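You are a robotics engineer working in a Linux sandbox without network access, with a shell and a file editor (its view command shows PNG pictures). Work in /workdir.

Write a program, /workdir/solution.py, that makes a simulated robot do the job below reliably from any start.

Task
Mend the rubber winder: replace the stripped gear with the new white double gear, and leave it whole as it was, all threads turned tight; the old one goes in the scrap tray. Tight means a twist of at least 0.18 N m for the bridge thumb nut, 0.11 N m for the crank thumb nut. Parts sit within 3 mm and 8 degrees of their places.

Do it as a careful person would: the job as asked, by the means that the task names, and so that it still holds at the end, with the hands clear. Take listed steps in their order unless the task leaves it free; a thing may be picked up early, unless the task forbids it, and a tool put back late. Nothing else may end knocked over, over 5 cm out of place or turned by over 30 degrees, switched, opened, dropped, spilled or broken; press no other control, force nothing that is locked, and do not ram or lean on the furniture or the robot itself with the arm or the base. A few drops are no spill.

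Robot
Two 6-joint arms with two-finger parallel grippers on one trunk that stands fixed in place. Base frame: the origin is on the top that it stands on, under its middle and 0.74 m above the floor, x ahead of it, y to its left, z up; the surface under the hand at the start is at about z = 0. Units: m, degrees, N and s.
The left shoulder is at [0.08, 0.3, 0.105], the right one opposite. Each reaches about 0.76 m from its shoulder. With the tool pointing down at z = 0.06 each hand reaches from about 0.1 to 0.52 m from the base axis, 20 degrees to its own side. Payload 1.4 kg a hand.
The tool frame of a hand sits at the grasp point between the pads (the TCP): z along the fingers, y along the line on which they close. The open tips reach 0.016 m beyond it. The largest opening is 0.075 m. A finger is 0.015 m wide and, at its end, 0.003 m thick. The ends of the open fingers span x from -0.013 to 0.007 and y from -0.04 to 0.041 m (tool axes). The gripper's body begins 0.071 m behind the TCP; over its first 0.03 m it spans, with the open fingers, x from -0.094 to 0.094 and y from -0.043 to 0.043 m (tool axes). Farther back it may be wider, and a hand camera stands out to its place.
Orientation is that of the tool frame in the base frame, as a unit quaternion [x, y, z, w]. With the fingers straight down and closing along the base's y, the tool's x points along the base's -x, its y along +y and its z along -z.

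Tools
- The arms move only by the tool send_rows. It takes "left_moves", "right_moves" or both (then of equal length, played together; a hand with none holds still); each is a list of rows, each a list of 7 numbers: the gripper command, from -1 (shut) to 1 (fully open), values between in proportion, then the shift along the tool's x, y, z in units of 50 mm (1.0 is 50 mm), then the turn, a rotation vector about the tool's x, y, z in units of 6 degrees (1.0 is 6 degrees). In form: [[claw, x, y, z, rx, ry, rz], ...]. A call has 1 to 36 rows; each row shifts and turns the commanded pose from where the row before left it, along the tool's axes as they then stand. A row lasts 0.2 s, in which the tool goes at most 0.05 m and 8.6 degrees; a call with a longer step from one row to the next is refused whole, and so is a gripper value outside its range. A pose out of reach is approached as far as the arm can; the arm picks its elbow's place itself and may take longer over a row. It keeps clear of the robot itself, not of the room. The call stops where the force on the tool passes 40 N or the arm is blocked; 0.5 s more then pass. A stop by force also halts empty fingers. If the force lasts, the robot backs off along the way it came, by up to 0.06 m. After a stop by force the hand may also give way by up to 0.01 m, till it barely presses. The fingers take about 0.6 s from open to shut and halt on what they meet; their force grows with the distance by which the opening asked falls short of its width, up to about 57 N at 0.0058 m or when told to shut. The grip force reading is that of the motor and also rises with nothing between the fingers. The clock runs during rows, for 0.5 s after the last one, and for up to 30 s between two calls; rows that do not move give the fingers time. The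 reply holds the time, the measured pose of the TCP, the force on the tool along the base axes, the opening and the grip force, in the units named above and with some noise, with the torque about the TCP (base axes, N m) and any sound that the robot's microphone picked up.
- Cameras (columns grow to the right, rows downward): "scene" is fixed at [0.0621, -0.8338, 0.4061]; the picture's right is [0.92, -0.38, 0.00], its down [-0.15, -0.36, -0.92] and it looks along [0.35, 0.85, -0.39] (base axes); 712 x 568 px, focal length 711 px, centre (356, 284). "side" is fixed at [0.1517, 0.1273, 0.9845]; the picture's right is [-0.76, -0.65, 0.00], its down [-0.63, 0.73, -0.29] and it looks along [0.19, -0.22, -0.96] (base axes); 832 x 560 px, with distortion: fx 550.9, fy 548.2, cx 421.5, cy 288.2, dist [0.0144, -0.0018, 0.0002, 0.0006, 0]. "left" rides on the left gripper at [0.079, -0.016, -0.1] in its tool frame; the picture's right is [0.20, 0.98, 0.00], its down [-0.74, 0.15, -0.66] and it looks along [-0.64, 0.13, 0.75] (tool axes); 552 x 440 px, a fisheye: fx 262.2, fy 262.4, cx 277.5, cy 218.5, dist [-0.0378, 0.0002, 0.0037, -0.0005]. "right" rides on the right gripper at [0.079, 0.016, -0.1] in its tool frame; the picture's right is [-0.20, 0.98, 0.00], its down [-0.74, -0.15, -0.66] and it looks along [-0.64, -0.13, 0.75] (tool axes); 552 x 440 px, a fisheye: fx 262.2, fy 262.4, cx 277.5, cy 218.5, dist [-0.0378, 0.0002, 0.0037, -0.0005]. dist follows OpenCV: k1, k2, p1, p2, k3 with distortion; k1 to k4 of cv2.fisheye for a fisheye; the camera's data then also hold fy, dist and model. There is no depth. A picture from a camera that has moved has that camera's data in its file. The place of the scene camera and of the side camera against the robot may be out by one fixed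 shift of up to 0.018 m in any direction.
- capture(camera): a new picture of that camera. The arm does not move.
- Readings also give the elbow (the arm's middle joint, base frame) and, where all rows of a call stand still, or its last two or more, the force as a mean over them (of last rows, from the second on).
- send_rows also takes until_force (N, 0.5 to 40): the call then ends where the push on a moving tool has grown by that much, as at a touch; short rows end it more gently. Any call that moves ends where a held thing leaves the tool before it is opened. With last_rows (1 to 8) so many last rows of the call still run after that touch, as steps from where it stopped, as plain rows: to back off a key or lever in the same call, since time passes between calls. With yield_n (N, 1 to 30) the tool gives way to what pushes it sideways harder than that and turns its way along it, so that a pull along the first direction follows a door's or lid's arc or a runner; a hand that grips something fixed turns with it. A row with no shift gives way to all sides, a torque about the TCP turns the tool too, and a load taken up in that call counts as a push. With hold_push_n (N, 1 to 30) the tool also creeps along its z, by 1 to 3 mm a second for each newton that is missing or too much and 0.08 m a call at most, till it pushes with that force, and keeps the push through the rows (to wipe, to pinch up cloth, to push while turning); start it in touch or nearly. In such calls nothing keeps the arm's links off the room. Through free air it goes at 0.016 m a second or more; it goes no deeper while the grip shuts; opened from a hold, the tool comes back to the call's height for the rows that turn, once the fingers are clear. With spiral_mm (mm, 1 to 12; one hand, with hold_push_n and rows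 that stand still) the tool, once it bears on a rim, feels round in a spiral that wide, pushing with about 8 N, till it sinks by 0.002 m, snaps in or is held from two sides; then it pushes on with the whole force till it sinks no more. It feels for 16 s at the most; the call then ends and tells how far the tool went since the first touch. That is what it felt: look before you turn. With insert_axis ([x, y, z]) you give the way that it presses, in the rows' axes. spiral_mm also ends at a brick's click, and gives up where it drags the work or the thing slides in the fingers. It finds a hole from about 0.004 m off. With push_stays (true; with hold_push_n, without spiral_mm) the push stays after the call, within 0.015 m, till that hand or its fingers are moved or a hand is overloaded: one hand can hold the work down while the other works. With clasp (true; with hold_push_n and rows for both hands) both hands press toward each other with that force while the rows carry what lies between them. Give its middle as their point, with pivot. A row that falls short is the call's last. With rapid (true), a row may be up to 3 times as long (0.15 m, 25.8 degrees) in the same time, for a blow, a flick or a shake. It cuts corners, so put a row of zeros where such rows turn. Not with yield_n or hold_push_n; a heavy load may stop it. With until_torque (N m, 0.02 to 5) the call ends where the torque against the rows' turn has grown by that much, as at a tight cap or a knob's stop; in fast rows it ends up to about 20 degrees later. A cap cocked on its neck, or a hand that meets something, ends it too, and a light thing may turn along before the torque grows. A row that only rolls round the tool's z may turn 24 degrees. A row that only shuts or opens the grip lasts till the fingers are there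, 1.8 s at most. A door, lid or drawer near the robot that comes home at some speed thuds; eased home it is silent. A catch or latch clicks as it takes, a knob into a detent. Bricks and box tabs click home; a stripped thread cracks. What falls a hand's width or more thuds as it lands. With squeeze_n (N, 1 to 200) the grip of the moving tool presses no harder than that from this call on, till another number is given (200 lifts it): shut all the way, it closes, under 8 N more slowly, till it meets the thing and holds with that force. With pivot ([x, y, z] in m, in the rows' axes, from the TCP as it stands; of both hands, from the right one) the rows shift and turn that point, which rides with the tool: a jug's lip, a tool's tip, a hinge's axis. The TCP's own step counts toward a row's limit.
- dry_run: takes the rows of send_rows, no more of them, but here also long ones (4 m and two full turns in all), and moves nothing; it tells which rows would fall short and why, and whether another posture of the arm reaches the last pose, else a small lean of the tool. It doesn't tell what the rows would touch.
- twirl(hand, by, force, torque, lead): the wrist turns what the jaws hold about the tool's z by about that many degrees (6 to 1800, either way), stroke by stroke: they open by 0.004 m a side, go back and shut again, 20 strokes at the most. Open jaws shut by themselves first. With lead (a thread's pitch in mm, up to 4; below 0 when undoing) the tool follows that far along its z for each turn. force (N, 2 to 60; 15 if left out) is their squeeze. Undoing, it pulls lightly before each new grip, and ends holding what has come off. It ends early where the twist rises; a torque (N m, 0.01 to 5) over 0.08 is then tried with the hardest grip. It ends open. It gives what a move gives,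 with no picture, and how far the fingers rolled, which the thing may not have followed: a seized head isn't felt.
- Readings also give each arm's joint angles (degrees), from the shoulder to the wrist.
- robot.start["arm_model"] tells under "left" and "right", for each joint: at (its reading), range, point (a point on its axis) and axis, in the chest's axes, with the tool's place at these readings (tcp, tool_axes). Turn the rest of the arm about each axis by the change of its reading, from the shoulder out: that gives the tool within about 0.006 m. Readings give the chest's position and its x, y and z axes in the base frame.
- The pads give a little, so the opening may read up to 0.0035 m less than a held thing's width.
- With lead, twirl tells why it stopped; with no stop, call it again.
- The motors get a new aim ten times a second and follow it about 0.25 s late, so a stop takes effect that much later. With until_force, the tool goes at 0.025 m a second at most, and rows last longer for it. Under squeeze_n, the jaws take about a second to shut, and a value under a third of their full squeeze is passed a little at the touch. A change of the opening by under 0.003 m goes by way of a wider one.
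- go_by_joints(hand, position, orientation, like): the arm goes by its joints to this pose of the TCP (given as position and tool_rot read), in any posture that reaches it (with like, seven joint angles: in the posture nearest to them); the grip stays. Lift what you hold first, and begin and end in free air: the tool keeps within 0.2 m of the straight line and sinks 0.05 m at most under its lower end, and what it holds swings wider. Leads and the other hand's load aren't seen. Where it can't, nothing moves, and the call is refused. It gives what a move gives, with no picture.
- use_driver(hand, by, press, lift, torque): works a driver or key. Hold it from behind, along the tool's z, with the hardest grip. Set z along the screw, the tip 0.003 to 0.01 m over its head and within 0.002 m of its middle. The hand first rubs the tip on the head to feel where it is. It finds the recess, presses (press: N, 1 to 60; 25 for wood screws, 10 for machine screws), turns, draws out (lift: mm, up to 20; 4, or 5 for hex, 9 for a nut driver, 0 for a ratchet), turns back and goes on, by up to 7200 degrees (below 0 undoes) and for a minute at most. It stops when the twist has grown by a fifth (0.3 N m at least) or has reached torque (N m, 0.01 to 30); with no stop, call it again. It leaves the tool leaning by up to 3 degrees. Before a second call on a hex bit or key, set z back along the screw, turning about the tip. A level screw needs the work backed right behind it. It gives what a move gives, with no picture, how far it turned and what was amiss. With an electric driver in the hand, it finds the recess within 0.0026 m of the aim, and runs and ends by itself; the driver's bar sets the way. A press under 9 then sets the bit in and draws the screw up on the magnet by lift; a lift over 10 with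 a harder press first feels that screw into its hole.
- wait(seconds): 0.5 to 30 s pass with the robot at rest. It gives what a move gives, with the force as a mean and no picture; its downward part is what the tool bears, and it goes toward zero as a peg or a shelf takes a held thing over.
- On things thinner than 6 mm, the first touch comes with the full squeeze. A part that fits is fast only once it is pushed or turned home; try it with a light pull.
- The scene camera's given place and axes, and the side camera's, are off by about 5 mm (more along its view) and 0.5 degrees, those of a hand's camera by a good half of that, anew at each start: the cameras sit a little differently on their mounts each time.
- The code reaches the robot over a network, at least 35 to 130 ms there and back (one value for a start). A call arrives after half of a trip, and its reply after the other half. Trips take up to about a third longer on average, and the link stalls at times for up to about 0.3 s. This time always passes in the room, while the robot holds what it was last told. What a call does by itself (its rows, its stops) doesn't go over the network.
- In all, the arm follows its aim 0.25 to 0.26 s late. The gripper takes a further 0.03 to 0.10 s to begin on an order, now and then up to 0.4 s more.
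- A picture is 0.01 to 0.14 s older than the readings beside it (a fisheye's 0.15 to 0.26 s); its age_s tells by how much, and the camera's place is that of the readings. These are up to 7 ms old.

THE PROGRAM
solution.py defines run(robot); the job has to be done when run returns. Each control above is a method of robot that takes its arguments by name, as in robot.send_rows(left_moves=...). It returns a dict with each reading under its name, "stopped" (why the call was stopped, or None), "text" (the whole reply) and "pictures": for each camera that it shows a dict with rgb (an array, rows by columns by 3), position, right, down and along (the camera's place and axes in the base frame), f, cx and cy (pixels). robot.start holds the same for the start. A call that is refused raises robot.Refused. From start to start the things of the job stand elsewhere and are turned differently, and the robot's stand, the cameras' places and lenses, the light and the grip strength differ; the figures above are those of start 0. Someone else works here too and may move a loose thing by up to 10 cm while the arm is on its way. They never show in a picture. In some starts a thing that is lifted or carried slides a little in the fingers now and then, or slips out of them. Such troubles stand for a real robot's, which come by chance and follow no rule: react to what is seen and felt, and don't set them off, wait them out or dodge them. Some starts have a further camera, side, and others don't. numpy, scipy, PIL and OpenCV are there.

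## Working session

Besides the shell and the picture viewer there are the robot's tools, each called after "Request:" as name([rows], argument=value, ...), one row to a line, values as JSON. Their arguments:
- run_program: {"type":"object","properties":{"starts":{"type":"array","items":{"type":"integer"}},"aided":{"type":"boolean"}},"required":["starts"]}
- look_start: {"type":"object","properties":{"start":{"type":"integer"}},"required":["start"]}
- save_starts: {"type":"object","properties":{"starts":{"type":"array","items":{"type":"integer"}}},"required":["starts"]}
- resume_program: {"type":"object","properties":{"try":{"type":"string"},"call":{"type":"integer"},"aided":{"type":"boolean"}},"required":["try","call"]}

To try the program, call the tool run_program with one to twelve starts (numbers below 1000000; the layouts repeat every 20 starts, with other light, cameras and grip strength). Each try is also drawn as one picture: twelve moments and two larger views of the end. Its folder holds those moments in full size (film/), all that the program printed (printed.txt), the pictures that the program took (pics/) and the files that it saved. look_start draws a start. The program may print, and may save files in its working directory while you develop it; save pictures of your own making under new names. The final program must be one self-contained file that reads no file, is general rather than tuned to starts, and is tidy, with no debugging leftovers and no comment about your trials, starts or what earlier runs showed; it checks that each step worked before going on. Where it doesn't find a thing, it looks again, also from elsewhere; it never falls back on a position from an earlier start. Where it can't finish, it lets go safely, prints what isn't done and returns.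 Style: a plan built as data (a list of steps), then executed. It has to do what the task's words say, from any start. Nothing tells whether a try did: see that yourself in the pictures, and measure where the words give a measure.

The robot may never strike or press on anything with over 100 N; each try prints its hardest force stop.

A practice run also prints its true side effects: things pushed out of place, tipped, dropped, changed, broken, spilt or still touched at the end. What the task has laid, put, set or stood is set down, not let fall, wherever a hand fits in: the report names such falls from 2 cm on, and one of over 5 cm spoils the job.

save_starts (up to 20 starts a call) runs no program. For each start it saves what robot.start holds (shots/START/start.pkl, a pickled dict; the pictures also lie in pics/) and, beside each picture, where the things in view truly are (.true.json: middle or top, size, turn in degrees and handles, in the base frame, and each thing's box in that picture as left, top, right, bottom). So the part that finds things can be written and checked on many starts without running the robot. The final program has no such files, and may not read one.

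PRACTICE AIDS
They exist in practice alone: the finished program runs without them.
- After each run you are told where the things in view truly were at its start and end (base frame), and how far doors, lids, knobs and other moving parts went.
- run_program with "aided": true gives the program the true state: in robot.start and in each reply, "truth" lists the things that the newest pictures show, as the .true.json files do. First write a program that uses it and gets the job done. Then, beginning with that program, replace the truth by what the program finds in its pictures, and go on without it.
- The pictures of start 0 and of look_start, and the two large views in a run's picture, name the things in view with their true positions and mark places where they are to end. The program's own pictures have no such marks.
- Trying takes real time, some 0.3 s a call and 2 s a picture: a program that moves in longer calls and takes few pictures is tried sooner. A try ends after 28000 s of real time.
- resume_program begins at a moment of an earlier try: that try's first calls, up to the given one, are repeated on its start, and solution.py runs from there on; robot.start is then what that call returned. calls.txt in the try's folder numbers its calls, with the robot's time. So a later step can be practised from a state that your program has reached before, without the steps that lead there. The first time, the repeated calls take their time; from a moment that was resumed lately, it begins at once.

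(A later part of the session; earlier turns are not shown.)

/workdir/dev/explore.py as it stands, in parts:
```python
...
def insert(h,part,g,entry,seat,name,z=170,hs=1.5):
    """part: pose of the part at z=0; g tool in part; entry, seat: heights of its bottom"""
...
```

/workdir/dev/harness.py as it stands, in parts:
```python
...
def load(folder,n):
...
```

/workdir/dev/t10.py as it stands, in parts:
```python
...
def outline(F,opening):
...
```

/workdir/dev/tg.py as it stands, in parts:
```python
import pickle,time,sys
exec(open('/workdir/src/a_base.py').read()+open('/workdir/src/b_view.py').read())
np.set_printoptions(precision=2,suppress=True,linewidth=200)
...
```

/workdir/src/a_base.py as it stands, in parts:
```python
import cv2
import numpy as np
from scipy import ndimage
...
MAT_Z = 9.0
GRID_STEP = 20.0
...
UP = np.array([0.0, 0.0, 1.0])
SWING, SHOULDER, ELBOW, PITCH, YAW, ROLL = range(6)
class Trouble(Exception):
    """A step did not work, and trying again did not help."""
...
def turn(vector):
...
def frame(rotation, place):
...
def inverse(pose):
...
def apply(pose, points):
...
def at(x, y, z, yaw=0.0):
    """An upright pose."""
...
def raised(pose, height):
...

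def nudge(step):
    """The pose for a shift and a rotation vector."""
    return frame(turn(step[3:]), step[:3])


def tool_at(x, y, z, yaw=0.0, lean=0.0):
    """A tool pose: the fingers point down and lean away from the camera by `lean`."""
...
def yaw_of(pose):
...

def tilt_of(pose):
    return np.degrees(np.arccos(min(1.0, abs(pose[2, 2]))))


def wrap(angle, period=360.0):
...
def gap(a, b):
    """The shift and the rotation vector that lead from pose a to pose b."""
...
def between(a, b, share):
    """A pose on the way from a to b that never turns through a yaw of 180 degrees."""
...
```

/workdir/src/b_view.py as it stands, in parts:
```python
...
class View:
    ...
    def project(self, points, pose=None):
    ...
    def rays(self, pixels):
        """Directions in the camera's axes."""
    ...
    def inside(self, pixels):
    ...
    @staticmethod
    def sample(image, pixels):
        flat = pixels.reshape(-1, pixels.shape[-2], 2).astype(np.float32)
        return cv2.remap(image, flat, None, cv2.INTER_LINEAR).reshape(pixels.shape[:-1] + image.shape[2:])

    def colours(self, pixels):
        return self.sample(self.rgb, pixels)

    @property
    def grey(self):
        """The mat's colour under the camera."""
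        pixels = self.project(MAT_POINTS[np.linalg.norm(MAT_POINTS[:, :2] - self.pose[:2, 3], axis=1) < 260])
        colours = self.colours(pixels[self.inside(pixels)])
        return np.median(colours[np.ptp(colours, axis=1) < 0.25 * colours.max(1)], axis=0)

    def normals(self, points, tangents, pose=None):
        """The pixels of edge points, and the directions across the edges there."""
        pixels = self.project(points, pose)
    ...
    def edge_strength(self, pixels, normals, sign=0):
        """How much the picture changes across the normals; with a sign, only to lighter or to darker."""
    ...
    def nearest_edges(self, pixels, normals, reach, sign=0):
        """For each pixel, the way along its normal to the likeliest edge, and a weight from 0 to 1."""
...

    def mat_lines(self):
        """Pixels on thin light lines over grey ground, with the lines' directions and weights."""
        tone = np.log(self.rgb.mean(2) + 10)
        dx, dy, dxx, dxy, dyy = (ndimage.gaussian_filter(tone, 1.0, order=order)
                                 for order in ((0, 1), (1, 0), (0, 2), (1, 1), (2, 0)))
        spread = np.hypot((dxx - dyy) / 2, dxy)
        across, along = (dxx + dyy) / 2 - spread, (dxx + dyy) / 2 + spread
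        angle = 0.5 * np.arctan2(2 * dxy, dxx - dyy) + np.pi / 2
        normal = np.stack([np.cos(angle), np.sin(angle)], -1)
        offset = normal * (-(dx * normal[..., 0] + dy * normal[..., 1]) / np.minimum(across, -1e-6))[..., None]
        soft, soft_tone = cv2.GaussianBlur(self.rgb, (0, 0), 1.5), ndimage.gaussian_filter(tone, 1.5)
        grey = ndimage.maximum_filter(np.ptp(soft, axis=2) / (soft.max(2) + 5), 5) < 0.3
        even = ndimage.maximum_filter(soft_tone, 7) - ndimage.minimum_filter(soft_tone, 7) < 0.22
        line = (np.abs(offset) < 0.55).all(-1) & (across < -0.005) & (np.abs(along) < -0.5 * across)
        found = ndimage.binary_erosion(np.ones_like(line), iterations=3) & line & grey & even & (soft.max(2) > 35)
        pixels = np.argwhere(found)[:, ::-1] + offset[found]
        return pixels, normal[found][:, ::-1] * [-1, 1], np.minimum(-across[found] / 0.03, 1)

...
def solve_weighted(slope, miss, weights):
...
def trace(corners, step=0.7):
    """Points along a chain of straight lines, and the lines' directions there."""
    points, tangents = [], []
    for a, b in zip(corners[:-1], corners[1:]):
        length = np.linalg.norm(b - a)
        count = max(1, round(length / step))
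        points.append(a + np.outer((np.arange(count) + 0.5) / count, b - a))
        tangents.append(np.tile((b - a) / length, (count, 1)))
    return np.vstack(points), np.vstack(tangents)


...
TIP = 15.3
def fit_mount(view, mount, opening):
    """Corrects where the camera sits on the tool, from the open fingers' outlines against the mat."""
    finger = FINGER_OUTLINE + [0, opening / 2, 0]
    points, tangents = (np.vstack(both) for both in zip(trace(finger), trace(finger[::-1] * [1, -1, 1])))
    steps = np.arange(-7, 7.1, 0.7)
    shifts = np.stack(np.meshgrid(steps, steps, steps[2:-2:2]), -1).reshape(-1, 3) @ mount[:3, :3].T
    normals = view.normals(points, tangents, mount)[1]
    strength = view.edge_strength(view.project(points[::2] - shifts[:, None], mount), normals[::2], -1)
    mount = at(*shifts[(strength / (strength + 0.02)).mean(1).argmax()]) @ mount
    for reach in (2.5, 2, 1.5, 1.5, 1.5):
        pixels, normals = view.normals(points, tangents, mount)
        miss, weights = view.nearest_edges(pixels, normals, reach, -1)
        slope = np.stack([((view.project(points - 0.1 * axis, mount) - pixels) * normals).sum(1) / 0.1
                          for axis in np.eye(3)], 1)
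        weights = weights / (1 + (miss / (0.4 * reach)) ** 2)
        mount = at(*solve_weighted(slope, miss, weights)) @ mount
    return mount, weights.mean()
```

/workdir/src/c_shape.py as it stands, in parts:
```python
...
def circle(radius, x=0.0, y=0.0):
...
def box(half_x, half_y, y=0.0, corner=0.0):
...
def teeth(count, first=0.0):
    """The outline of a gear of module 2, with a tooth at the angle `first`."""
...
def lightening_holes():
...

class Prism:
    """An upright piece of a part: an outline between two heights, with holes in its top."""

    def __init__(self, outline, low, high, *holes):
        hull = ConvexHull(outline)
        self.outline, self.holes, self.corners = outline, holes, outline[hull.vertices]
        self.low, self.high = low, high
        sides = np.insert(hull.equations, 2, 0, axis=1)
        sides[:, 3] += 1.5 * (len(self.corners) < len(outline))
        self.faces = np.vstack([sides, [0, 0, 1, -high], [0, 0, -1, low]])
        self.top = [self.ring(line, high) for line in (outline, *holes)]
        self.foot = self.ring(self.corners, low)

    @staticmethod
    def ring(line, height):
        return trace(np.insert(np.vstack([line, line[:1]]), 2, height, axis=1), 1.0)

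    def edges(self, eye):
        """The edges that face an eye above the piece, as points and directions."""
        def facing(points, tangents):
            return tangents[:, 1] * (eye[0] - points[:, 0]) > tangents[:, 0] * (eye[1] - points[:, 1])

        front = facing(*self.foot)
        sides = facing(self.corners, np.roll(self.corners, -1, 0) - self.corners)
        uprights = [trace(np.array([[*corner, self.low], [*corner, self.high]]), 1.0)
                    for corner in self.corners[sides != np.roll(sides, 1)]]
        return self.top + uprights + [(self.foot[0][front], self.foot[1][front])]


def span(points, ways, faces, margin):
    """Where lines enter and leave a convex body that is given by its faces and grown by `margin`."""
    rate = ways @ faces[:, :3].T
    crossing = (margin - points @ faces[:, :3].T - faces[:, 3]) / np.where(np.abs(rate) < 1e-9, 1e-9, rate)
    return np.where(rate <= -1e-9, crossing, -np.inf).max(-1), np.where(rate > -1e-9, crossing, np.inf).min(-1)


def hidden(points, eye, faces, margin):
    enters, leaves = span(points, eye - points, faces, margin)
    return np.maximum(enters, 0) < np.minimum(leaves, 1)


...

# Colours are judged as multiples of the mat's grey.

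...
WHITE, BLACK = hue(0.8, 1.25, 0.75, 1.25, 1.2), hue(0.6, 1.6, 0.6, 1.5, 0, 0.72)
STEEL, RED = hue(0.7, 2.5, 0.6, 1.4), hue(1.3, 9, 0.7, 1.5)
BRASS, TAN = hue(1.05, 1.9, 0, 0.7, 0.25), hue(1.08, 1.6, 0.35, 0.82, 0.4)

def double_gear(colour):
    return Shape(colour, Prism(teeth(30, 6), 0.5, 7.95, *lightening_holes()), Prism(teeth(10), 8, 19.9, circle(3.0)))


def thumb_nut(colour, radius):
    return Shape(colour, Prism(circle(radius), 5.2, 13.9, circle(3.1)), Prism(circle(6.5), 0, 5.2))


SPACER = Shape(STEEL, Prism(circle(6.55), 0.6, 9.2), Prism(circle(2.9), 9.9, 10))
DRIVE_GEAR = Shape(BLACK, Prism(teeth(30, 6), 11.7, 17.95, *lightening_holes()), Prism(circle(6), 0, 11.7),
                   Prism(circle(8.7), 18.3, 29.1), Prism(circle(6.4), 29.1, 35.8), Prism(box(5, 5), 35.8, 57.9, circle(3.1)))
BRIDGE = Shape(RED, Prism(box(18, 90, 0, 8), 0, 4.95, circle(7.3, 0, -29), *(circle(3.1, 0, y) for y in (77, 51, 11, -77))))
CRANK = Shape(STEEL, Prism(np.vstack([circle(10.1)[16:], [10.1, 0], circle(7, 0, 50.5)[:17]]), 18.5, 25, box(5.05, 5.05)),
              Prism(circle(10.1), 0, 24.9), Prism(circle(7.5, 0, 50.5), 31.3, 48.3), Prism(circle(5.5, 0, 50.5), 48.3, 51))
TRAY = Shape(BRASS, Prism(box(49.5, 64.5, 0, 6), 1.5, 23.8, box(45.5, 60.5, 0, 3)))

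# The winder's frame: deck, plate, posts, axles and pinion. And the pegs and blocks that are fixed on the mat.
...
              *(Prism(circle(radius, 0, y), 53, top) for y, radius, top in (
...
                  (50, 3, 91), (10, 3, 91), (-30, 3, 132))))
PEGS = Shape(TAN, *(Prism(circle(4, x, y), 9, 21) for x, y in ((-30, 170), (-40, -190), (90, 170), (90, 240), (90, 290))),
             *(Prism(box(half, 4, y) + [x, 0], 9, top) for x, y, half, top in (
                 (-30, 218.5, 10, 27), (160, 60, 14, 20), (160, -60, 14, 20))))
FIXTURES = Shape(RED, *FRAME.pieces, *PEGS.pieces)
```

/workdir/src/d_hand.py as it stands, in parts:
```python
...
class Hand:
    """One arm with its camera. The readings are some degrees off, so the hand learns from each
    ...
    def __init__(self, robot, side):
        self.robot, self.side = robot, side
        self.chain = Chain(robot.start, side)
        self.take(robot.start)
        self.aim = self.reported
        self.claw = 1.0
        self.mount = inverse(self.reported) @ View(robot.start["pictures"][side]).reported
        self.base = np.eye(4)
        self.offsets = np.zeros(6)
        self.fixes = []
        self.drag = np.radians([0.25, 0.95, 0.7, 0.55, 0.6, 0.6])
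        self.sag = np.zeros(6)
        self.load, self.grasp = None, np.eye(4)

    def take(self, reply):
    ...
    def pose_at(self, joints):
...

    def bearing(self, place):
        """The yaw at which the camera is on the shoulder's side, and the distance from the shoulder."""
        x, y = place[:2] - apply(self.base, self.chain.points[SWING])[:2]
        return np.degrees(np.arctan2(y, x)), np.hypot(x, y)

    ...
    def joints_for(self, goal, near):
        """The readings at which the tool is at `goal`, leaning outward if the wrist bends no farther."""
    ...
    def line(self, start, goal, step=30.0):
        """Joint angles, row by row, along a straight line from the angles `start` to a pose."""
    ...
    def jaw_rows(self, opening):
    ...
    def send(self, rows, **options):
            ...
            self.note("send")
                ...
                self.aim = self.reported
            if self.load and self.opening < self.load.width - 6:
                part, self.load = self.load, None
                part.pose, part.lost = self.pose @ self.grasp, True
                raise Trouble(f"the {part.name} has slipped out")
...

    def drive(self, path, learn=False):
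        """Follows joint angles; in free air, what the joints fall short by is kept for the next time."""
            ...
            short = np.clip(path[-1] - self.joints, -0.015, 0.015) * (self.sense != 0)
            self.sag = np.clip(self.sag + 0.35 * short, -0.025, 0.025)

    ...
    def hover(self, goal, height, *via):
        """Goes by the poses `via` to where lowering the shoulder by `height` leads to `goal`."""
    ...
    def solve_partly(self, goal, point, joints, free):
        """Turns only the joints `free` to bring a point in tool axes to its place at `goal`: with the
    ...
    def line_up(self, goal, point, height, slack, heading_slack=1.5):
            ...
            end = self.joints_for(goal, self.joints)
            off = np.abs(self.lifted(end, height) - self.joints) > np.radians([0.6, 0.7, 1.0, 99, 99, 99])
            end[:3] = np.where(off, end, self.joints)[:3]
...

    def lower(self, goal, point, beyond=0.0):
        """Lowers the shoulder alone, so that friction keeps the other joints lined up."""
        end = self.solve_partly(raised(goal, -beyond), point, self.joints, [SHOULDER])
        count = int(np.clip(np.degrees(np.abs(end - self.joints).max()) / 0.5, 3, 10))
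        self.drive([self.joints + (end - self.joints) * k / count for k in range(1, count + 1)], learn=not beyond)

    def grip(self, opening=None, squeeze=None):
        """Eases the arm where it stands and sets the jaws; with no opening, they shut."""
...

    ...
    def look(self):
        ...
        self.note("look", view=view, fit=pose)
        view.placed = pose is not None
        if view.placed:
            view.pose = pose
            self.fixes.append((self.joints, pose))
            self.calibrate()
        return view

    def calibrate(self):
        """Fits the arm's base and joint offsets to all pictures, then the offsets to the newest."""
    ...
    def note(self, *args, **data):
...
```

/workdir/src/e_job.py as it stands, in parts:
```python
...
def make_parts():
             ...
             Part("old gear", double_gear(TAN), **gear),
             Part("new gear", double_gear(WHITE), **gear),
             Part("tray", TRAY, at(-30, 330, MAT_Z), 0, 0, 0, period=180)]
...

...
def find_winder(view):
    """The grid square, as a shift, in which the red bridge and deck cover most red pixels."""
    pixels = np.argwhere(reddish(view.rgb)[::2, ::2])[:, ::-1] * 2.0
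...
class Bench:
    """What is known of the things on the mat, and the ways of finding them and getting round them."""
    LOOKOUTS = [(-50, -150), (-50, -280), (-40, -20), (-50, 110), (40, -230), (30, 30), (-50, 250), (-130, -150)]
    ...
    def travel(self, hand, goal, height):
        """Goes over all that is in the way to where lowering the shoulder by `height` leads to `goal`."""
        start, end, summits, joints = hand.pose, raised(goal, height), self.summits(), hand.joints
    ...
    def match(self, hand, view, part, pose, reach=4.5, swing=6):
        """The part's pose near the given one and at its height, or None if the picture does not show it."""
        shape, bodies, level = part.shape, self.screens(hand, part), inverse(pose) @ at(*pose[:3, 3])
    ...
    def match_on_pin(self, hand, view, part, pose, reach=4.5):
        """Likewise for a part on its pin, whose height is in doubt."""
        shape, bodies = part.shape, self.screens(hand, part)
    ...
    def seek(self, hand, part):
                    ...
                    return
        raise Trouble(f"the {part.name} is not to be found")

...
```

```bash
cd /workdir; cp -r src src_017; python - <<'E'
s=open('src/c_shape.py').read()
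head=s[:s.index('class Prism:')]
tail=s[s.index('# Colours are judged'):]
mid='''class Prism:
    """An upright piece of a part: an outline between two heights, with holes through it."""

    def __init__(self, outline, low, high, *holes):
        hull = ConvexHull(outline)
        self.corners, self.low, self.high = outline[hull.vertices], low, high
        sides = np.insert(hull.equations, 2, 0, axis=1)
        sides[:, 3] += 1.5 * (len(self.corners) < len(outline))
        self.faces = np.vstack([sides, [0, 0, 1, -high], [0, 0, -1, low]])
        self.ends = [np.vstack([self.ring(line, z) for line in (outline, *holes)]) for z in (low, high)]
        self.rims = [self.ring(self.corners, z) for z in (low, high)]
        self.uprights = np.array([trace(np.array([[*corner, low], [*corner, high]]), 1.0) for corner in self.corners])

    @staticmethod
    def ring(line, height):
        return trace(np.insert(np.vstack([line, line[:1]]), 2, height, axis=1), 1.0)

    def edges(self, eye):
        """The edges that face an eye, as rows of a point and a direction."""
        def facing(points, ways):
            return ways[:, 1] * (eye[0] - points[:, 0]) > ways[:, 0] * (eye[1] - points[:, 1])

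        sides = facing(self.corners, np.roll(self.corners, -1, 0) - self.corners)
        ends = [end if shows else rim[facing(rim[:, :3], rim[:, 3:])]
                for end, rim, shows in zip(self.ends, self.rims, (eye[2] < self.low, eye[2] > self.high))]
        return np.vstack([*ends, *self.uprights[sides != np.roll(sides, 1)]])


def span(points, ways, faces, margin):
    """Where lines enter and leave a convex body that is given by its faces and grown by `margin`."""
    rate = ways @ faces[:, :3].T
    crossing = (margin - points @ faces[:, :3].T - faces[:, 3]) / np.where(np.abs(rate) < 1e-9, 1e-9, rate)
    return np.where(rate <= -1e-9, crossing, -np.inf).max(-1), np.where(rate > -1e-9, crossing, np.inf).min(-1)


def in_sight(points, eye, bodies, margin):
    """Which of the points none of the bodies hides from the eye."""
    free, middle = np.ones(len(points), bool), points.sum(0, keepdims=True) / max(1, len(points))
    size = np.linalg.norm(points - middle, axis=1).max(initial=0)

    def hidden(places, faces, grown):
        enters, leaves = span(places, eye - places, faces, grown)
        return np.maximum(enters, 0) < np.minimum(leaves, 1)

    for body in bodies:
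        if hidden(middle, body, size + margin)[0]:
            free &= ~hidden(points, body, margin)
    return free


def headroom(points, bodies, margin):
    """How far the bodies may sink before they come within `margin` of one of the points."""
    spans = [span(points, UP, faces, margin) for faces in bodies]
    return min(enters[enters < leaves].min(initial=np.inf) for enters, leaves in spans)


def placed(faces, pose):
    normals = faces[:, :3] @ pose[:3, :3].T
    return np.c_[normals, faces[:, 3] - normals @ pose[:3, 3]]


FINGER = np.unique(ConvexHull([[6, 0, TIP], [6, 2.6, TIP], [-5.1, 0, TIP], [-5.1, 2.6, TIP], [6, 7.6, -12], [6, 28, -60],
                               [6, 0, -60], [-70, 0, -60], [-70, 28, -60]]).equations.round(6), axis=0)
PALM = [Prism(box(46, 70), -110, -68).faces, Prism(box(30, 30) + [64, 0], -130, -88).faces,
        Prism(box(42, 42), -260, -110).faces]


def fingers(tool, opening):
    return [placed(FINGER * [1, side, 1, 1], tool @ at(0, side * opening / 2, 0)) for side in (1, -1)]


def gripper(tool, opening):
    return fingers(tool, opening) + [placed(faces, tool) for faces in PALM]


def around(reach, step):
    return np.arange(-round(reach / step), round(reach / step) + 1) * step


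def combinations(*ranges):
    return np.stack(np.meshgrid(*ranges, indexing="ij"), -1).reshape(-1, len(ranges))


class Shape:
    """What a part looks like; its first piece is the main one. The origin is the middle of the underside.
    A sight is a picture together with the bodies that may hide the part in it."""

    def __init__(self, colour, *pieces):
        self.colour, self.pieces = colour, pieces
        self.rims = np.vstack([rim[::4, :3] for piece in pieces for rim in piece.rims])
        self.middle = (self.rims.min(0) + self.rims.max(0)) / 2
        self.radius = np.linalg.norm(self.rims - self.middle, axis=1).max()
        rim = (pieces[0].rims[0][::3, :3] + pieces[0].rims[1][::3, :3]) / 2
        self.flesh = (rim - rim.mean(0)) * 0.78 + rim.mean(0)

    def bodies(self, pose):
        return [placed(piece.faces, pose) for piece in self.pieces]

    def edges(self, view, bodies, pose, count=None):
        """The edges that show in a picture, as points and directions in the part's axes; at most `count`."""
        eye = apply(inverse(pose), view.pose[:3, 3])
        edges = [piece.edges(eye) for piece in self.pieces]
        stride = int(np.ceil(sum(map(len, edges)) / count)) if count else 1
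        edges = np.vstack([rows[::stride] for rows in edges])
        edges = edges[in_sight(edges[:, :3], eye, [piece.faces for piece in self.pieces], -0.2)]
        edges = edges[view.shows(apply(pose, edges[:, :3]), bodies)]
        return edges[:, :3], edges[:, 3:]

    def coloured(self, view, bodies, pose):
        """The share of the main piece that shows the part's colour, or None if too little of it is in sight."""
        points = apply(pose, self.flesh)
        seen = view.shows(points, bodies)
        return float(self.colour(view.colours(view.project(points[seen])) / view.grey).mean()) if seen.mean() > 0.25 else None

    def fit(self, sights, pose, about, spreads, reaches=(0,) * 6):
        """Fits a pose to the edges in the sights, by shifts along and turns about the axes of `about`.
        `spreads` are the amounts to be expected, and up to `reaches` all amounts are tried first.
        Also gives, for each sight, the share of the edges that show."""
        tries = combinations(*map(around, reaches, [0.8] * 3 + [45 / self.radius] * 3))
        poses, merits = shifted(pose, about, tries), np.zeros(len(tries))
        turns = np.swapaxes(poses[:, :3, :3], 1, 2)
        for view, bodies in sights:
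            points, ways = self.edges(view, bodies, pose, 260)
            if len(points) > 15:
                strength = view.edge_strength(*view.normals(points @ turns + poses[:, None, :3, 3], ways @ turns))
                merits += (strength / (strength + 0.015)).mean(1)
        amounts, free = tries[merits.argmax()] * merits.any(), np.flatnonzero(spreads)
        for step, reach in enumerate((2.5, 2, 1.5, 1.5, 1.2, 1.2)):
            now, *beside = shifted(pose, about, amounts + np.vstack([np.zeros(6), 0.02 * np.eye(6)[free]]))
            if step % 3 == 0:
                edges = [self.edges(view, bodies, now) for view, bodies in sights]
            slopes, misses, trusts = [np.eye(len(free))], [-amounts[free]], [np.array(spreads, float)[free] ** -2]
            shares = np.zeros(len(sights))
            for index, ((view, _), (points, ways)) in enumerate(zip(sights, edges)):
                if len(points) >= 20:
                    pixels, normals = view.normals(apply(now, points), ways @ now[:3, :3].T)
                    miss, weights = view.nearest_edges(pixels, normals, reach)
                    slopes.append(np.stack([((view.project(apply(other, points)) - pixels) * normals).sum(1)
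                                            for other in beside], 1) / 0.02)
                    misses.append(miss)
                    trusts.append(weights / (1 + (miss / (0.4 * reach)) ** 2) * 80 / len(points))
                    shares[index] = (np.minimum(1, 4 * weights) * (np.abs(miss) < 0.7)).mean()
            amounts[free] += solve_weighted(np.vstack(slopes), np.concatenate(misses), np.concatenate(trusts))
        return shifted(pose, about, amounts), shares

    def tumble(self, sights, guess):
        """Poses, turned any way and with their middle near `guess`, that roughly fit the sights."""
        cell, half = int(np.clip(round(self.radius / 16), 1, 3)), 20
        offsets = combinations(*[around(10 + 4 * cell, 1.0 + 0.5 * cell)] * 3)
        maps = [view.windows(self.colour, cell, half) for view, _ in sights]
        shifts = [np.clip(np.round((view.project(guess + offsets) - view.project(guess)) / cell).astype(int) + half,
                          0, 2 * half).T for view, _ in sights]

        def tried(pose):
            merits = np.zeros(len(offsets))
            for (view, bodies), windows, (across, down) in zip(sights, maps, shifts):
                points, ways = self.edges(view, bodies[:2], pose, 200)
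                if len(points) > 15:
                    pixels, normals = view.normals(apply(pose, points), ways @ pose[:3, :3].T)
                    kinds = np.round(np.arctan2(normals[:, 1], normals[:, 0]) * 8 / np.pi).astype(int) % 8
                    flesh = np.clip(view.project(apply(pose, self.flesh)), 0, np.array(view.rgb.shape[1::-1]) - 1)
                    (x, y), (u, v) = (np.round(each / cell).astype(int).T for each in (pixels, flesh))
                    merits += (windows[kinds, y, x].mean(0) + 0.3 * windows[8, v, u].mean(0))[down, across]
            return merits.max(), at(*offsets[merits.argmax()]) @ pose

        random = np.random.default_rng(0)
        turns = [at(0, 0, 0, yaw)[:3, :3] @ flip for yaw in range(0, 360, 10) for flip in (np.eye(3), np.diag([-1, 1, -1]))]
        turns += list(Rotation.from_quat(random.normal(size=(300, 4))).as_matrix())
        found = [tried(frame(rotation, guess - rotation @ self.middle)) for rotation in turns]
        for spread in (12, 7, 4):
            found = sorted(found, key=lambda each: -each[0])[:10]
            found += [tried(shifted(pose, pose @ at(*self.middle), np.r_[0, 0, 0, random.normal(0, spread, 3)]))
                      for _, pose in found * 10]
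        return [pose for _, pose in sorted(found, key=lambda each: -each[0])[:8]]


'''
s=head+mid+tail
i=s.index('def double_gear')
s=s[:i]+'''def double_gear(colour):
    return Shape(colour, Prism(teeth(30, 6), 0.5, 7.95, circle(3), *lightening_holes()), Prism(teeth(10), 7.5, 19.9, circle(3)))


def thumb_nut(colour, radius):
    return Shape(colour, Prism(circle(radius), 5.2, 13.9, circle(3.1)), Prism(circle(6.5), 0, 5.7, circle(3.1)))


SPACER = Shape(STEEL, Prism(circle(6.55), 0.7, 9.3), Prism(circle(2.9), 0, 10))
DRIVE_GEAR = Shape(BLACK, Prism(teeth(30, 6), 11.7, 17.95, *lightening_holes()), Prism(circle(6), 0, 12.2, circle(3.1)),
                   Prism(circle(8.7), 18.3, 29.1), Prism(circle(6.4), 29.1, 35.8), Prism(box(5, 5), 35.8, 57.9, circle(3.1)))
BRIDGE = Shape(RED, Prism(box(18, 90, 0, 8), 0, 4.95, circle(7.3, 0, -29), *(circle(3.1, 0, y) for y in (77, 51, 11, -77))))
CRANK = Shape(STEEL, Prism(np.vstack([circle(10.1)[16:], [10.1, 0], circle(7, 0, 50.5)[:17]]), 18.5, 25, box(5.05, 5.05)),
              Prism(circle(10.1), 0, 24.9), Prism(circle(7.5, 0, 50.5), 31.3, 48.3), Prism(circle(5.5, 0, 50.5), 48.3, 51))
TRAY = Shape(BRASS, Prism(box(49.5, 64.5, 0, 6), 1.5, 23.8, box(45.5, 60.5, 0, 3)))

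# The winder's frame: deck, plate, blocks, posts, axles and pinion. And the pegs and blocks that are fixed on the mat.
FRAME = Shape(RED, Prism(box(30.1, 90.1, 0, 5), 48.5, 52.6), Prism(box(50.1, 95.1), 10.1, 17.7),
              Prism(box(30, 8, 79), 17.7, 48), Prism(box(30, 8, -79), 17.7, 48),
              *(Prism(circle(radius, 0, y), 53, top) for y, radius, top in (
                  (76, 5.7, 83.5), (76, 3, 105), (-78, 5.7, 83.5), (-78, 3, 105), (50, 11, 61), (50, 7, 83),
                  (50, 3, 91), (10, 3, 91), (-30, 3, 132))))
PEGS = Shape(TAN, *(Prism(circle(4, x, y), 9, 21) for x, y in ((-30, 170), (-40, -190), (90, 170), (90, 240), (90, 290))),
             *(Prism(box(half, 4, y) + [x, 0], 9, top) for x, y, half, top in (
                 (-30, 218.5, 10, 27), (160, 60, 14, 20), (160, -60, 14, 20))))

'''
open('src/c_shape.py','w').write(s)

s=open('src/b_view.py').read()
s=s.replace('''    """Points along a chain of straight lines, and the lines' directions there."""
    points, tangents = [], []
    for a, b in zip(corners[:-1], corners[1:]):
        length = np.linalg.norm(b - a)
        count = max(1, round(length / step))
        points.append(a + np.outer((np.arange(count) + 0.5) / count, b - a))
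        tangents.append(np.tile((b - a) / length, (count, 1)))
    return np.vstack(points), np.vstack(tangents)
''','''    """Points along a chain of straight lines, as rows of a point and the line's direction."""
    rows = []
    for a, b in zip(corners[:-1], corners[1:]):
        length = np.linalg.norm(b - a)
        count = max(1, round(length / step))
        rows += [np.r_[a + (b - a) * (k + 0.5) / count, (b - a) / length] for k in range(count)]
    return np.array(rows)
''')
s=s.replace('''    points, tangents = (np.vstack(both) for both in zip(trace(finger), trace(finger[::-1] * [1, -1, 1])))
''','''    points, tangents = np.hsplit(np.vstack([trace(finger), trace(finger[::-1] * [1, -1, 1])]), 2)
''')
s=s.replace('''    @staticmethod
    def sample(''','''    def shows(self, points, bodies):
        return self.inside(self.project(points)) & in_sight(points, self.pose[:3, 3], bodies, 0.6)

    @staticmethod
    def sample(''')
s=s.replace('''    def mat_lines(self):''','''    def windows(self, colour, cell, half):
        """Coarse maps of the edges of eight directions and of a colour, as a window round each cell."""
        dx, dy = self.slopes
        across = np.array([np.linalg.norm(dx * np.cos(angle) + dy * np.sin(angle), axis=-1) for angle in np.arange(8) * np.pi / 8])
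        strength = np.maximum(across - 0.7 * np.roll(across, 4, 0), 0)
        maps = np.vstack([ndimage.maximum_filter(strength / (strength + 0.02), (1, 2 * cell - 1, 2 * cell - 1)),
                          colour(self.rgb / self.grey)[None]]).astype(np.float32)
        maps = np.pad(maps[:, ::cell, ::cell], ((0, 0), (half, half + 1), (half, half + 1)))
        return np.lib.stride_tricks.sliding_window_view(maps, (2 * half + 1,) * 2, (1, 2))

    def mat_lines(self):''')
s=s.replace('''    @property
    def grey(self):''','''    @cached_property
    def grey(self):''')
open('src/b_view.py','w').write(s)

s=open('src/a_base.py').read()
s=s.replace('import cv2\n','from functools import cached_property\n\nimport cv2\n')
s=s.replace('''def nudge(step):
    """The pose for a shift and a rotation vector."""
    return frame(turn(step[3:]), step[:3])
''','''def shifted(pose, about, amounts):
    """The pose after three shifts along and three turns (degrees) about the axes of `about`."""
    amounts = np.asarray(amounts, float)
    steps = np.zeros(amounts.shape[:-1] + (4, 4)) + np.eye(4)
    steps[..., :3, :3], steps[..., :3, 3] = turn(np.radians(amounts[..., 3:])), amounts[..., :3]
    return about @ steps @ inverse(about) @ pose
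''')
s=s.replace('''def tilt_of(pose):
    return np.degrees(np.arccos(min(1.0, abs(pose[2, 2]))))''','''def tilt_of(pose):
    """The angle between a pose's z and straight up."""
    return np.degrees(np.arccos(np.clip(pose[2, 2], -1, 1)))''')
open('src/a_base.py','w').write(s)
E
grep -n "tilt_of\|nudge" src/*.py | cut -c1-120
```

```text
src/a_base.py:73:def tilt_of(pose):
src/e_job.py:74:        self.parts["crank"].pose = self.parts["crank"].home @ nudge(np.radians([0, 0, 0, -2, 0, 0]))
```

```bash
cd /workdir; python - <<'E'
s=open('src/c_shape.py').read()
old=s[s.index('FINGER = np.unique'):s.index('def around(')]
new='''FINGER_CORNERS = np.array([[6, 0, TIP], [6, 2.6, TIP], [-5.1, 0, TIP], [-5.1, 2.6, TIP], [6, 7.6, -12], [6, 28, -60],
                           [6, 0, -60], [-70, 0, -60], [-70, 28, -60]])
FINGER = np.unique(ConvexHull(FINGER_CORNERS).equations.round(6), axis=0)
PALM = [Prism(box(46, 70), -110, -68), Prism(box(30, 30) + [64, 0], -130, -88), Prism(box(42, 42), -260, -110)]
PALM_RIMS = np.vstack([piece.rims[1][:, :3] for piece in PALM])


def fingers(tool, opening):
    return [placed(FINGER * [1, side, 1, 1], tool @ at(0, side * opening / 2, 0)) for side in (1, -1)]


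def gripper(tool, opening):
    return fingers(tool, opening) + [placed(piece.faces, tool) for piece in PALM]


def underside(tool, opening):
    """The height of the gripper's lowest corner, with some room to spare under the palm."""
    corners = FINGER_CORNERS + [0, opening / 2, 0]
    return min(apply(tool, np.vstack([corners, corners * [1, -1, 1]]))[:, 2].min(), apply(tool, PALM_RIMS)[:, 2].min() - 8)


'''
s=s.replace(old,new)
s=s.replace('''    def bodies(self, pose):
        return [placed(piece.faces, pose) for piece in self.pieces]
''','''    def bodies(self, pose):
        return [placed(piece.faces, pose) for piece in self.pieces]

    def lowest(self, pose):
        """The height of the lowest point; the edges that show lie a little inside the rounded rims."""
        return (apply(pose, self.rims)[:, 2] - self.rims[:, 2].min()).min()
''')
s=s.replace('''# The winder's frame: deck, plate, blocks, posts, axles and pinion. And the pegs and blocks that are fixed on the mat.''','''# The winder's frame: deck, plate, blocks, posts, axles and pinion. And the mat with its pegs and blocks.''')
s=s.replace('PEGS = Shape(TAN, *(Prism(circle(4, x, y), 9, 21) for x, y in','PEGS = Shape(TAN, *(Prism(circle(4, x, y), 9, 21) for x, y in')
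s=s.rstrip('\n')+'''
MAT = Shape(STEEL, Prism(box(180, 430) + [40, 0], 0, MAT_Z))

'''
open('src/c_shape.py','w').write(s)

s=open('src/d_hand.py').read()
s=s.replace('''        self.load, self.grasp = None, np.eye(4)
''','''        self.load, self.grasp, self.width = None, np.eye(4), 0.0
''')
s=s.replace('''    def bearing(self, place):''','''    @property
    def held(self):
        """The pose of the part in the jaws."""
        return self.pose @ self.grasp

    @property
    def foot(self):
        return apply(self.base, self.chain.points[SWING])

    def bearing(self, place):''')
s=s.replace('x, y = place[:2] - apply(self.base, self.chain.points[SWING])[:2]','x, y = place[:2] - self.foot[:2]')
s=s.replace('''            if self.load and self.opening < self.load.width - 6:
                part, self.load = self.load, None
                part.pose, part.lost = self.pose @ self.grasp, True''','''            if self.load and self.opening < self.width - 7:
                part, self.load = self.load, None
                part.pose, part.lost = self.held, True''')
s=s.replace('self.sag = np.clip(self.sag + 0.35 * short, -0.025, 0.025)','self.sag = np.clip(self.sag + 0.35 * short, -0.045, 0.045)')
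s=s.replace('''np.radians([0.6, 0.7, 1.0, 99, 99, 99])''','''np.radians([0.6, 0.7, 1.0, 99, 99, 99]) * (0.5 + slack)''')
s=s.replace('''        end = self.solve_partly(raised(goal, -beyond), point, self.joints, [SHOULDER])
''','''        end = self.solve_partly(goal, point, self.joints, [SHOULDER])
        if np.linalg.norm(apply(self.pose_at(end), point) - apply(goal, point)) > 5:
            raise Trouble(f"the {self.side} hand does not get to its place")
        end = self.solve_partly(raised(goal, -beyond), point, end, [SHOULDER])
''')
s=s.replace('''    def grip(self, opening=None''','''    def stir(self, pose, radius, rock):
        """Leads the held part once round `pose` by the wrist, rocking it to and fro by `rock` degrees."""
        angles = np.linspace(0, 2 * np.pi, 12)
        poses = [at(radius * np.cos(angle), radius * np.sin(angle), 0) @ pose @ at(0, 0, 0, rock * np.sin(angle))
                 for angle in angles]
        self.drive([self.solve_partly(each @ inverse(self.grasp), self.grasp[:3, 3], self.joints, [SHOULDER, PITCH, YAW, ROLL])
                    for each in poses])

    def grip(self, opening=None''')
s=s.replace('''        view.placed = pose is not None
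        if view.placed:
            view.pose = pose
            self.fixes.append((self.joints, pose))
            self.calibrate()
        return view''','''        view.placed = pose is not None and abs(pose[2, 3] - view.pose[2, 3]) < 18
        if view.placed:
            view.pose = pose
            self.fixes.append((self.joints, pose))
            self.calibrate()
        view.fingers = fingers(self.pose, self.opening)
        return view''')
open('src/d_hand.py','w').write(s)
E
rm src/e_job.py
cat > src/e_part.py <<'E'
# ---------------------------------------------------------------- the parts

FINGERTIP = np.array([0, 0, TIP])
PLAY = 14


class Part:
    """A thing on the table. `home` is its place at the start and `pose` where it is thought to be.

    Each of its `holds` is a height on its axis, its width there and how far the fingertips go past.
    The usual grip is at the first, with the tool at a yaw of `heading` to the part and leaning by `lean`;
    a turn by `period` (0: any turn) leaves that grip as it was. Going down onto the winder, the part's
    underside meets the first pin at the height `first` and a close fit at `snug`; where it sticks, it
    is rocked by `rock` degrees."""

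    def __init__(self, name, shape, home=np.eye(4), holds=(), heading=0, lean=0, period=0, first=0, snug=0, rock=0, twist=0):
        self.name, self.shape, self.home, self.pose, self.lost = name, shape, home, home, False
        self.holds, self.heading, self.lean, self.period = holds, heading, lean, period
        self.first, self.snug, self.rock, self.twist = first, snug or first, rock, twist
        self.width = holds[0][1] if holds else 0

    @property
    def on_winder(self):
        off = self.pose[:3, 3] - self.home[:3, 3]
        return bool(self.first) and not self.lost and np.hypot(*off[:2]) < 6 and off[2] > -4 and tilt_of(self.pose) < 12

    @property
    def middle(self):
        return apply(self.pose, self.shape.middle)

    def grip(self, spin, hold=None, lean=None):
        """A tool pose in the part's axes; if nothing else is asked, the usual grip nearest to the yaw `spin`."""
        if hold is None:
            hold, lean = self.holds[0], self.lean
            spin += wrap(self.heading - spin, self.period) if self.period else 0
        return tool_at(0, 0, hold[0], spin, lean) @ at(0, 0, hold[2] - TIP)

    def is_usual(self, grip):
        off = gap(self.grip(yaw_of(grip)) @ at(*FINGERTIP), grip @ at(*FINGERTIP))
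        return np.linalg.norm(off[:3]) < 9.5 and np.degrees(np.linalg.norm(off[3:])) < 16

    def tool_for(self, grip, width):
        """The tool's pose for a grip, drawn back as far as the ground under the part asks."""
        tool, ground = self.pose @ grip, self.shape.lowest(self.pose)
        ground = min(ground, MAT_Z) if self.shape is BRIDGE else ground
        return tool @ at(0, 0, min(0.0, ground + 0.8 - underside(tool, width + PLAY) and
                                   (underside(tool, width + PLAY) - ground - 0.8) / -tool[2, 2]))

    def grips(self, bearing):
        """The grips from above for the part as it lies, with their widths: the usual ones, then those
        that let it be set most nearly upright."""
        usual = [(self.grip(bearing + turned - yaw_of(self.pose)), self.width) for turned in (0, 30, -30, 60, -60, 90, -90)]
        others = []
        for (rank, hold), spin, lean in product(enumerate(self.holds), range(0, 360, 10), range(-180, 180, 10)):
            grip = self.grip(spin, hold, lean)
            tool = self.pose @ grip
            effort = (2 * max(0, abs(lean) - 40) + 0.5 * (180 - tilt_of(tool)) + 150 * abs(tool[2, 1]) + 12 * rank
                      + 0.15 * abs(wrap(yaw_of(tool) - bearing)) + 25 * max(0.0, -tool[2, 0]))
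            others.append((effort, grip, hold[1]))
        for grip, width in usual + [each[1:] for each in sorted(others, key=lambda each: each[0])]:
            tool = self.pose @ grip
            if tilt_of(tool) > 124 and abs(tool[2, 1]) < 0.21:
                yield grip, width


def make_parts():
    gear = dict(home=at(0, 10, 53), holds=[(14, 22.5, 4), (4, 63, 5)], heading=72, lean=8, period=36, first=91, rock=8)
    brass = dict(holds=[(9.5, 26, 6)], first=105, twist=0.33)
    parts = [Part("crank nut", thumb_nut(BLACK, 10.85), at(0, -30, 116), [(9.5, 22, 6)], first=132, twist=0.24),
             Part("left nut", thumb_nut(BRASS, 12.78), at(0, 76, 88.5), **brass),
             Part("right nut", thumb_nut(BRASS, 12.78), at(0, -78, 88.5), **brass),
             Part("crank", CRANK, at(0, -30, 89.7), [(11, 20, 2), (7, 20, 4)], 90, 17, 360, first=132, snug=111, rock=2.5),
             Part("bridge", BRIDGE, at(0, -1, 83.5), [(2.5, 36, 8.5)], 90, 8, 360, first=132, snug=105, rock=0.5),
             Part("spacer", SPACER, at(0, 10, 73), [(5, 13.5, 2.5)], 70, 6, first=91),
             Part("drive gear", DRIVE_GEAR, at(0, -30, 53), [(22, 17, 2), (33, 15.5, 4), (46, 13, 4), (15, 63, 5)],
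                  20, 15, 180, first=132, rock=8),
             Part("old gear", double_gear(TAN), **gear),
             Part("new gear", double_gear(WHITE), **gear),
             Part("tray", TRAY, at(-30, 330, MAT_Z), period=180),
             Part("frame", FRAME, period=360),
             Part("pegs", PEGS)]
    return {part.name: part for part in parts}

E
python - <<'E'
s=open('/workdir/src/e_part.py').read()
s=s.replace('''        return tool @ at(0, 0, min(0.0, ground + 0.8 - underside(tool, width + PLAY) and
                                   (underside(tool, width + PLAY) - ground - 0.8) / -tool[2, 2]))
''','''        return raised(tool, max(0.0, ground + 0.8 - underside(tool, width + PLAY)))
''').replace("The tool's pose for a grip, drawn back as far as","The tool's pose for a grip, raised as far as")
open('/workdir/src/e_part.py','w').write(s)
s=open('/workdir/src/a_base.py').read()
s=s.replace('from functools import cached_property\n','from functools import cached_property\nfrom itertools import product\n')
open('/workdir/src/a_base.py','w').write(s)
E
cat > src/f_bench.py <<'E'
# ---------------------------------------------------------------- finding things

def reddish(rgb):
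    red, green, blue = np.moveaxis(rgb, -1, 0)
    return (red > 1.7 * green) & (red > 1.5 * blue) & (green < 1.45 * blue + 8) & (red > 45)


def find_winder(view):
    """The grid square, as a shift, in which the red bridge and deck cover most red pixels."""
    pixels = np.argwhere(reddish(view.rgb)[::2, ::2])[:, ::-1] * 2.0
    sight = view.rays(pixels) @ view.pose[:3, :3].T
    sight = sight[sight[:, 2] < -0.4]
    shifts = combinations(np.arange(-8, 9), np.arange(-12, 13)) * GRID_STEP
    covered = np.zeros((len(shifts), len(sight)), bool)
    for z, half_width in ((88.5, 18), (83.5, 18), (53, 31), (48, 31)):
        hits = view.pose[:2, 3] + sight[:, :2] * (z - view.pose[2, 3]) / sight[:, 2:]
        covered |= (np.abs(hits - shifts[:, None] - [0, -1]) < [half_width + 1, 91]).all(-1)
    counts = covered.sum(1)
    return shifts[counts.argmax()] if counts.max() > max(300, 0.6 * len(sight)) else None


class Bench:
    """What is known of the things on the mat, and the ways of finding them and getting round them."""
    LOOKOUTS = combinations([-90, 90], [-330, -200, -70, 70, 200, 330], [MAT_Z])
    ARM_FOOT = np.array([[x, y, 115.0] for radius in (24, 48, 72) for x, y in circle(radius)])

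    def __init__(self, robot):
        self.right, self.left = Hand(robot, "right"), Hand(robot, "left")
        self.parts = make_parts()
        new_gear, crank = self.parts["new gear"], self.parts["crank"]
        new_gear.pose, new_gear.lost = at(-55, -160, MAT_Z), True
        crank.pose = shifted(crank.home, crank.home, [0, 0, 0, -2, 0, 0])
        self.views = []

    def lying(self, *but):
        return [part for part in self.parts.values() if part not in (self.right.load, self.left.load, *but)]

    def obstacles(self, *but):
        """Points on all that stands about; a lost part counts where it was last."""
        return np.vstack([self.ARM_FOOT + self.right.foot, self.ARM_FOOT + self.left.foot]
                         + [apply(part.pose, part.shape.rims) for part in self.lying(*but)])

    def sight(self, view, part):
        """A picture with the bodies that may hide a part in it: first the fingers, then the rest."""
        others = [other for other in self.lying(part) if not other.lost and other.shape is not TRAY]
        return view, view.fingers + [body for other in others for body in other.shape.bodies(other.pose)]

    def look(self, hand):
        view = hand.look()
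        if view.placed and hand.load is None:
            self.views = self.views[-7:] + [view]
        return view

    def travel(self, hand, goal, height):
        """Goes over all that is in the way to where lowering the shoulder by `height` leads to `goal`."""
        start, end, obstacles, joints = hand.pose, raised(goal, height), self.obstacles(), hand.joints
        count = int(max(np.linalg.norm((end - start)[:2, 3]) / 24, abs(yaw_of(end) - yaw_of(start)) / 7,
                        abs(tilt_of(end) - tilt_of(start)) / 7, 1))
        poses = [between(start, end, k / count) for k in range(count + 1)]
        heights = []
        for pose in poses:
            near = obstacles[np.linalg.norm(obstacles[:, :2] - pose[:2, 3], axis=1) < 170 + 2 * (180 - tilt_of(pose))]
            rise = 0.0
            for _ in range(3):
                joints = hand.joints_for(raised(pose, rise), joints)
                tool = hand.pose_at(joints)
                sunk = MAT_Z + 10 - hand.load.shape.lowest(tool @ hand.grasp) if hand.load else 0.0
                rise += max(0.0, sunk, -headroom(near, hand.bodies(tool), 14))
            heights.append(pose[2, 3] + rise)
        heights = np.minimum(np.maximum.accumulate(heights), np.maximum.accumulate(heights[::-1])[::-1])
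        heights = ndimage.maximum_filter1d(heights, 3)
        hand.hover(goal, height, *(raised(pose, z - pose[2, 3]) for pose, z in zip(poses, heights)))

    def peer(self, hand, place, turned=0, height=80):
        """Takes a picture past the open jaws from about `height` above a place."""
        bearing, distance = hand.bearing(place)
        tool = at(*hand.foot[:2], place[2] + height, bearing) @ tool_at(np.clip(distance, 190, 420), 0, 0, turned)
        hand.jaw_rows(75)
        self.travel(hand, raised(tool, max(0.0, -headroom(self.obstacles(), hand.bodies(tool), 35))), 0)
        return self.look(hand)

    def match(self, view, part, pose, reach=4.0, swing=6):
        """The part's pose near the given one and at its height, or None if the picture does not show it."""
        swing *= bool(part.period) or tilt_of(pose) > 10
        spreads, reaches = [reach / 2, reach / 2, 0, 0, 0, swing / 2], [reach, reach, 0, 0, 0, swing]
        return self.judged([self.sight(view, part)], part, pose, at(*pose[:3, 3]), spreads, reaches)

    def match_on_pin(self, view, part, pose, reach=4.5):
        """Likewise for a part on its pin, whose height is in doubt."""
        pose, swing = at(*part.home[:2, 3], pose[2, 3], yaw_of(pose)), 6 * bool(part.period)
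        spreads, reaches = [0.2, 0.2, 3, 1, 0.5, swing / 2], [0, 0, reach, 2 * (part.shape is CRANK), 0, swing]
        return self.judged([self.sight(view, part)], part, pose, pose, spreads, reaches)

    def judged(self, sights, part, *how):
        """Fits the part to the sights, and gives its pose if edges and colour bear that out."""
        pose, shares = part.shape.fit(sights, *how)
        colours = [part.shape.coloured(*sight, pose) for sight in sights]
        colour = max((each for each in colours if each is not None), default=1.0)
        share = np.sort(shares)[-2:].min()
        self.right.note("match", part=part.name, at=pose, score=share, colour=colour)
        return pose if share > 0.4 and colour > 0.5 or share > 0.6 and colour > 0.15 else None

    def follow_winder(self, view):
        """The winder stands loose: where it has been pushed, all places on it move along."""
        winder = self.parts["frame"]
        pose = self.match(view, winder, winder.pose, 2.4, 1)
        if pose is not None and (np.abs(gap(winder.pose, pose)[[0, 1, 5]]) > [0.7, 1.6, 0.007]).any():
            shift, winder.pose = pose @ inverse(winder.pose), pose
            for part in self.parts.values():
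                part.pose = shift @ part.pose if part.on_winder else part.pose
                part.home = shift @ part.home

    def sightings(self, view, part):
        """Places where a picture shows edges that nothing known accounts for, each with a merit
        that grows with how much of the part's colour is there."""
        eye, known = view.pose[:3, 3], np.zeros(view.rgb.shape[:2], np.uint8)
        for other in [each for each in self.lying() if not each.lost] + [Part("mat", MAT)]:
            points = apply(other.pose, other.shape.edges(*self.sight(view, other), other.pose)[0])
            known[tuple(np.round(view.project(points)).astype(int).T[::-1])] = 1
        strange = (np.linalg.norm(view.slopes, axis=(0, 3)) > 0.022) & (cv2.dilate(known, np.ones((7, 7))) == 0)
        cell, lift = 2.0, min(part.shape.middle[2], 12)
        xs, ys = np.arange(-220, 240, cell), np.arange(-480, 460, cell)
        points = combinations(xs, ys, [MAT_Z + lift])
        seen = view.inside(view.project(points)) & (np.linalg.norm(points - eye, axis=1) < 2.0 * eye[2])
        seen[seen] = in_sight(points[seen], eye, view.fingers, 3.0)
        pixels, size = view.project(points).reshape(len(xs), len(ys), 2), min(part.shape.radius, 40) / cell
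        seen = seen.reshape(len(xs), len(ys))
        edges = ndimage.gaussian_filter(view.sample(strange.astype(np.float32), pixels) * seen, 0.7 * size)
        colour = part.shape.colour(view.colours(pixels) / view.grey) * seen * 1.0
        colour = ndimage.gaussian_filter(colour, 0.5 * size) - ndimage.gaussian_filter(colour, 1.5 * size)
        merits = np.sqrt(edges) * (0.15 + np.maximum(colour, 0))
        found = []
        for index in np.flatnonzero((merits > 0.03) & (merits == ndimage.maximum_filter(merits, int(size) + 3))):
            way = points[index] - eye
            spans = [span(eye, way, faces, 0) for faces in self.sight(view, part)[1][2:]]
            first = min([enters for enters, leaves in spans if 0 < enters < leaves] + [1 - lift / way[2]])
            found.append((merits.flat[index], eye + way * (first + lift / way[2])))
        return found

    def inspect(self, hand, part, guess):
        """Looks at a place from three sides, and gives the part's pose there, however it lies, or None."""
        part.pose = at(*guess - part.shape.middle)
        views = [self.peer(hand, guess, turned) for turned in (60, 0, -60)]
        sights = [self.sight(view, part) for view in views if view.placed]
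        return self.locate(sights, part, guess) if len(sights) > 1 else None

    def locate(self, sights, part, guess):
        shape, fits, anyhow = part.shape, [], [2, 2, 2, 6, 6, 6]
        for pose in shape.tumble(sights, guess):
            pose = shape.fit(sights, pose, pose @ at(*shape.middle), anyhow)[0]
            if part.rock > 5:
                pose = shape.fit(sights, pose, pose, [1, 1, 1, 2, 2, 90], [0, 0, 0, 0, 0, 90])[0]
            fits.append(shape.fit(sights, pose, pose @ at(*shape.middle), anyhow, [1.6, 1.6, 1.6, 0, 0, 0]))
        pose = max(fits, key=lambda fit: fit[1].sum())[0]
        if shape in (SPACER, BRIDGE) and tilt_of(pose) > 90:
            pose = shifted(pose, pose @ at(*shape.middle), [0, 0, 0, 0, 180, 0])
        if tilt_of(pose) < 5 and abs(pose[2, 3] - MAT_Z) < 3:
            pose, anyhow = at(*pose[:2, 3], MAT_Z, yaw_of(pose)), [2, 2, 0, 0, 0, 3]
        pose = self.judged(sights, part, pose, pose @ at(*shape.middle), anyhow)
        if pose is None or shape.lowest(pose) < -3:
            return None
        middle = apply(pose, shape.middle)
        taken = any(np.linalg.norm(other.middle - middle) < 7 for other in self.lying(part) if other.holds and not other.lost)
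        return None if taken else pose

    def seek(self, hand, part):
        """Looks for a part from one place after another, beginning where it was last."""
        last, part.lost, tried = part.pose, True, []
        near = np.r_[part.middle[:2], MAT_Z]
        on_pin = part.first and np.linalg.norm((last - part.home)[:2, 3]) < 25
        found = [(1.0, apply(raised(part.home, 8), part.shape.middle))] if on_pin else []
        lookouts = [place for place in self.LOOKOUTS if hand.bearing(place)[1] < 560]
        for place in [near] + sorted(lookouts, key=lambda place: np.linalg.norm(place - near)):
            for turned in (-50, 50):
                found += self.sightings(self.peer(hand, place, turned, 130), part)
            for _ in range(2):
                found = [each for each in found if all(np.linalg.norm(each[1] - other) > 16 for other in tried)]
                if found:
                    tried.append(max(found, key=lambda each: each[0] / (200 + np.linalg.norm(each[1] - near)))[1])
                    pose = self.inspect(hand, part, tried[-1])
                    if pose is not None:
                        part.pose, part.lost, self.views = pose, False, []
                        return
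        raise Trouble(f"the {part.name} is not to be found")

    def take_stock(self, hand):
        """Seeks each loose part that the last pictures should have shown in its place but did not."""
        for part in self.lying():
            if part.holds and not part.on_winder and not part.lost:
                views = [view for view in self.views if np.linalg.norm(view.pose[:3, 3] - part.middle) < 270
                         and view.shows(apply(part.pose, part.shape.flesh), self.sight(view, part)[1]).mean() > 0.7]
                if views and all(self.match(view, part, part.pose) is None for view in views[-2:]):
                    self.seek(hand, part)

E
```

```text
(no output)
```

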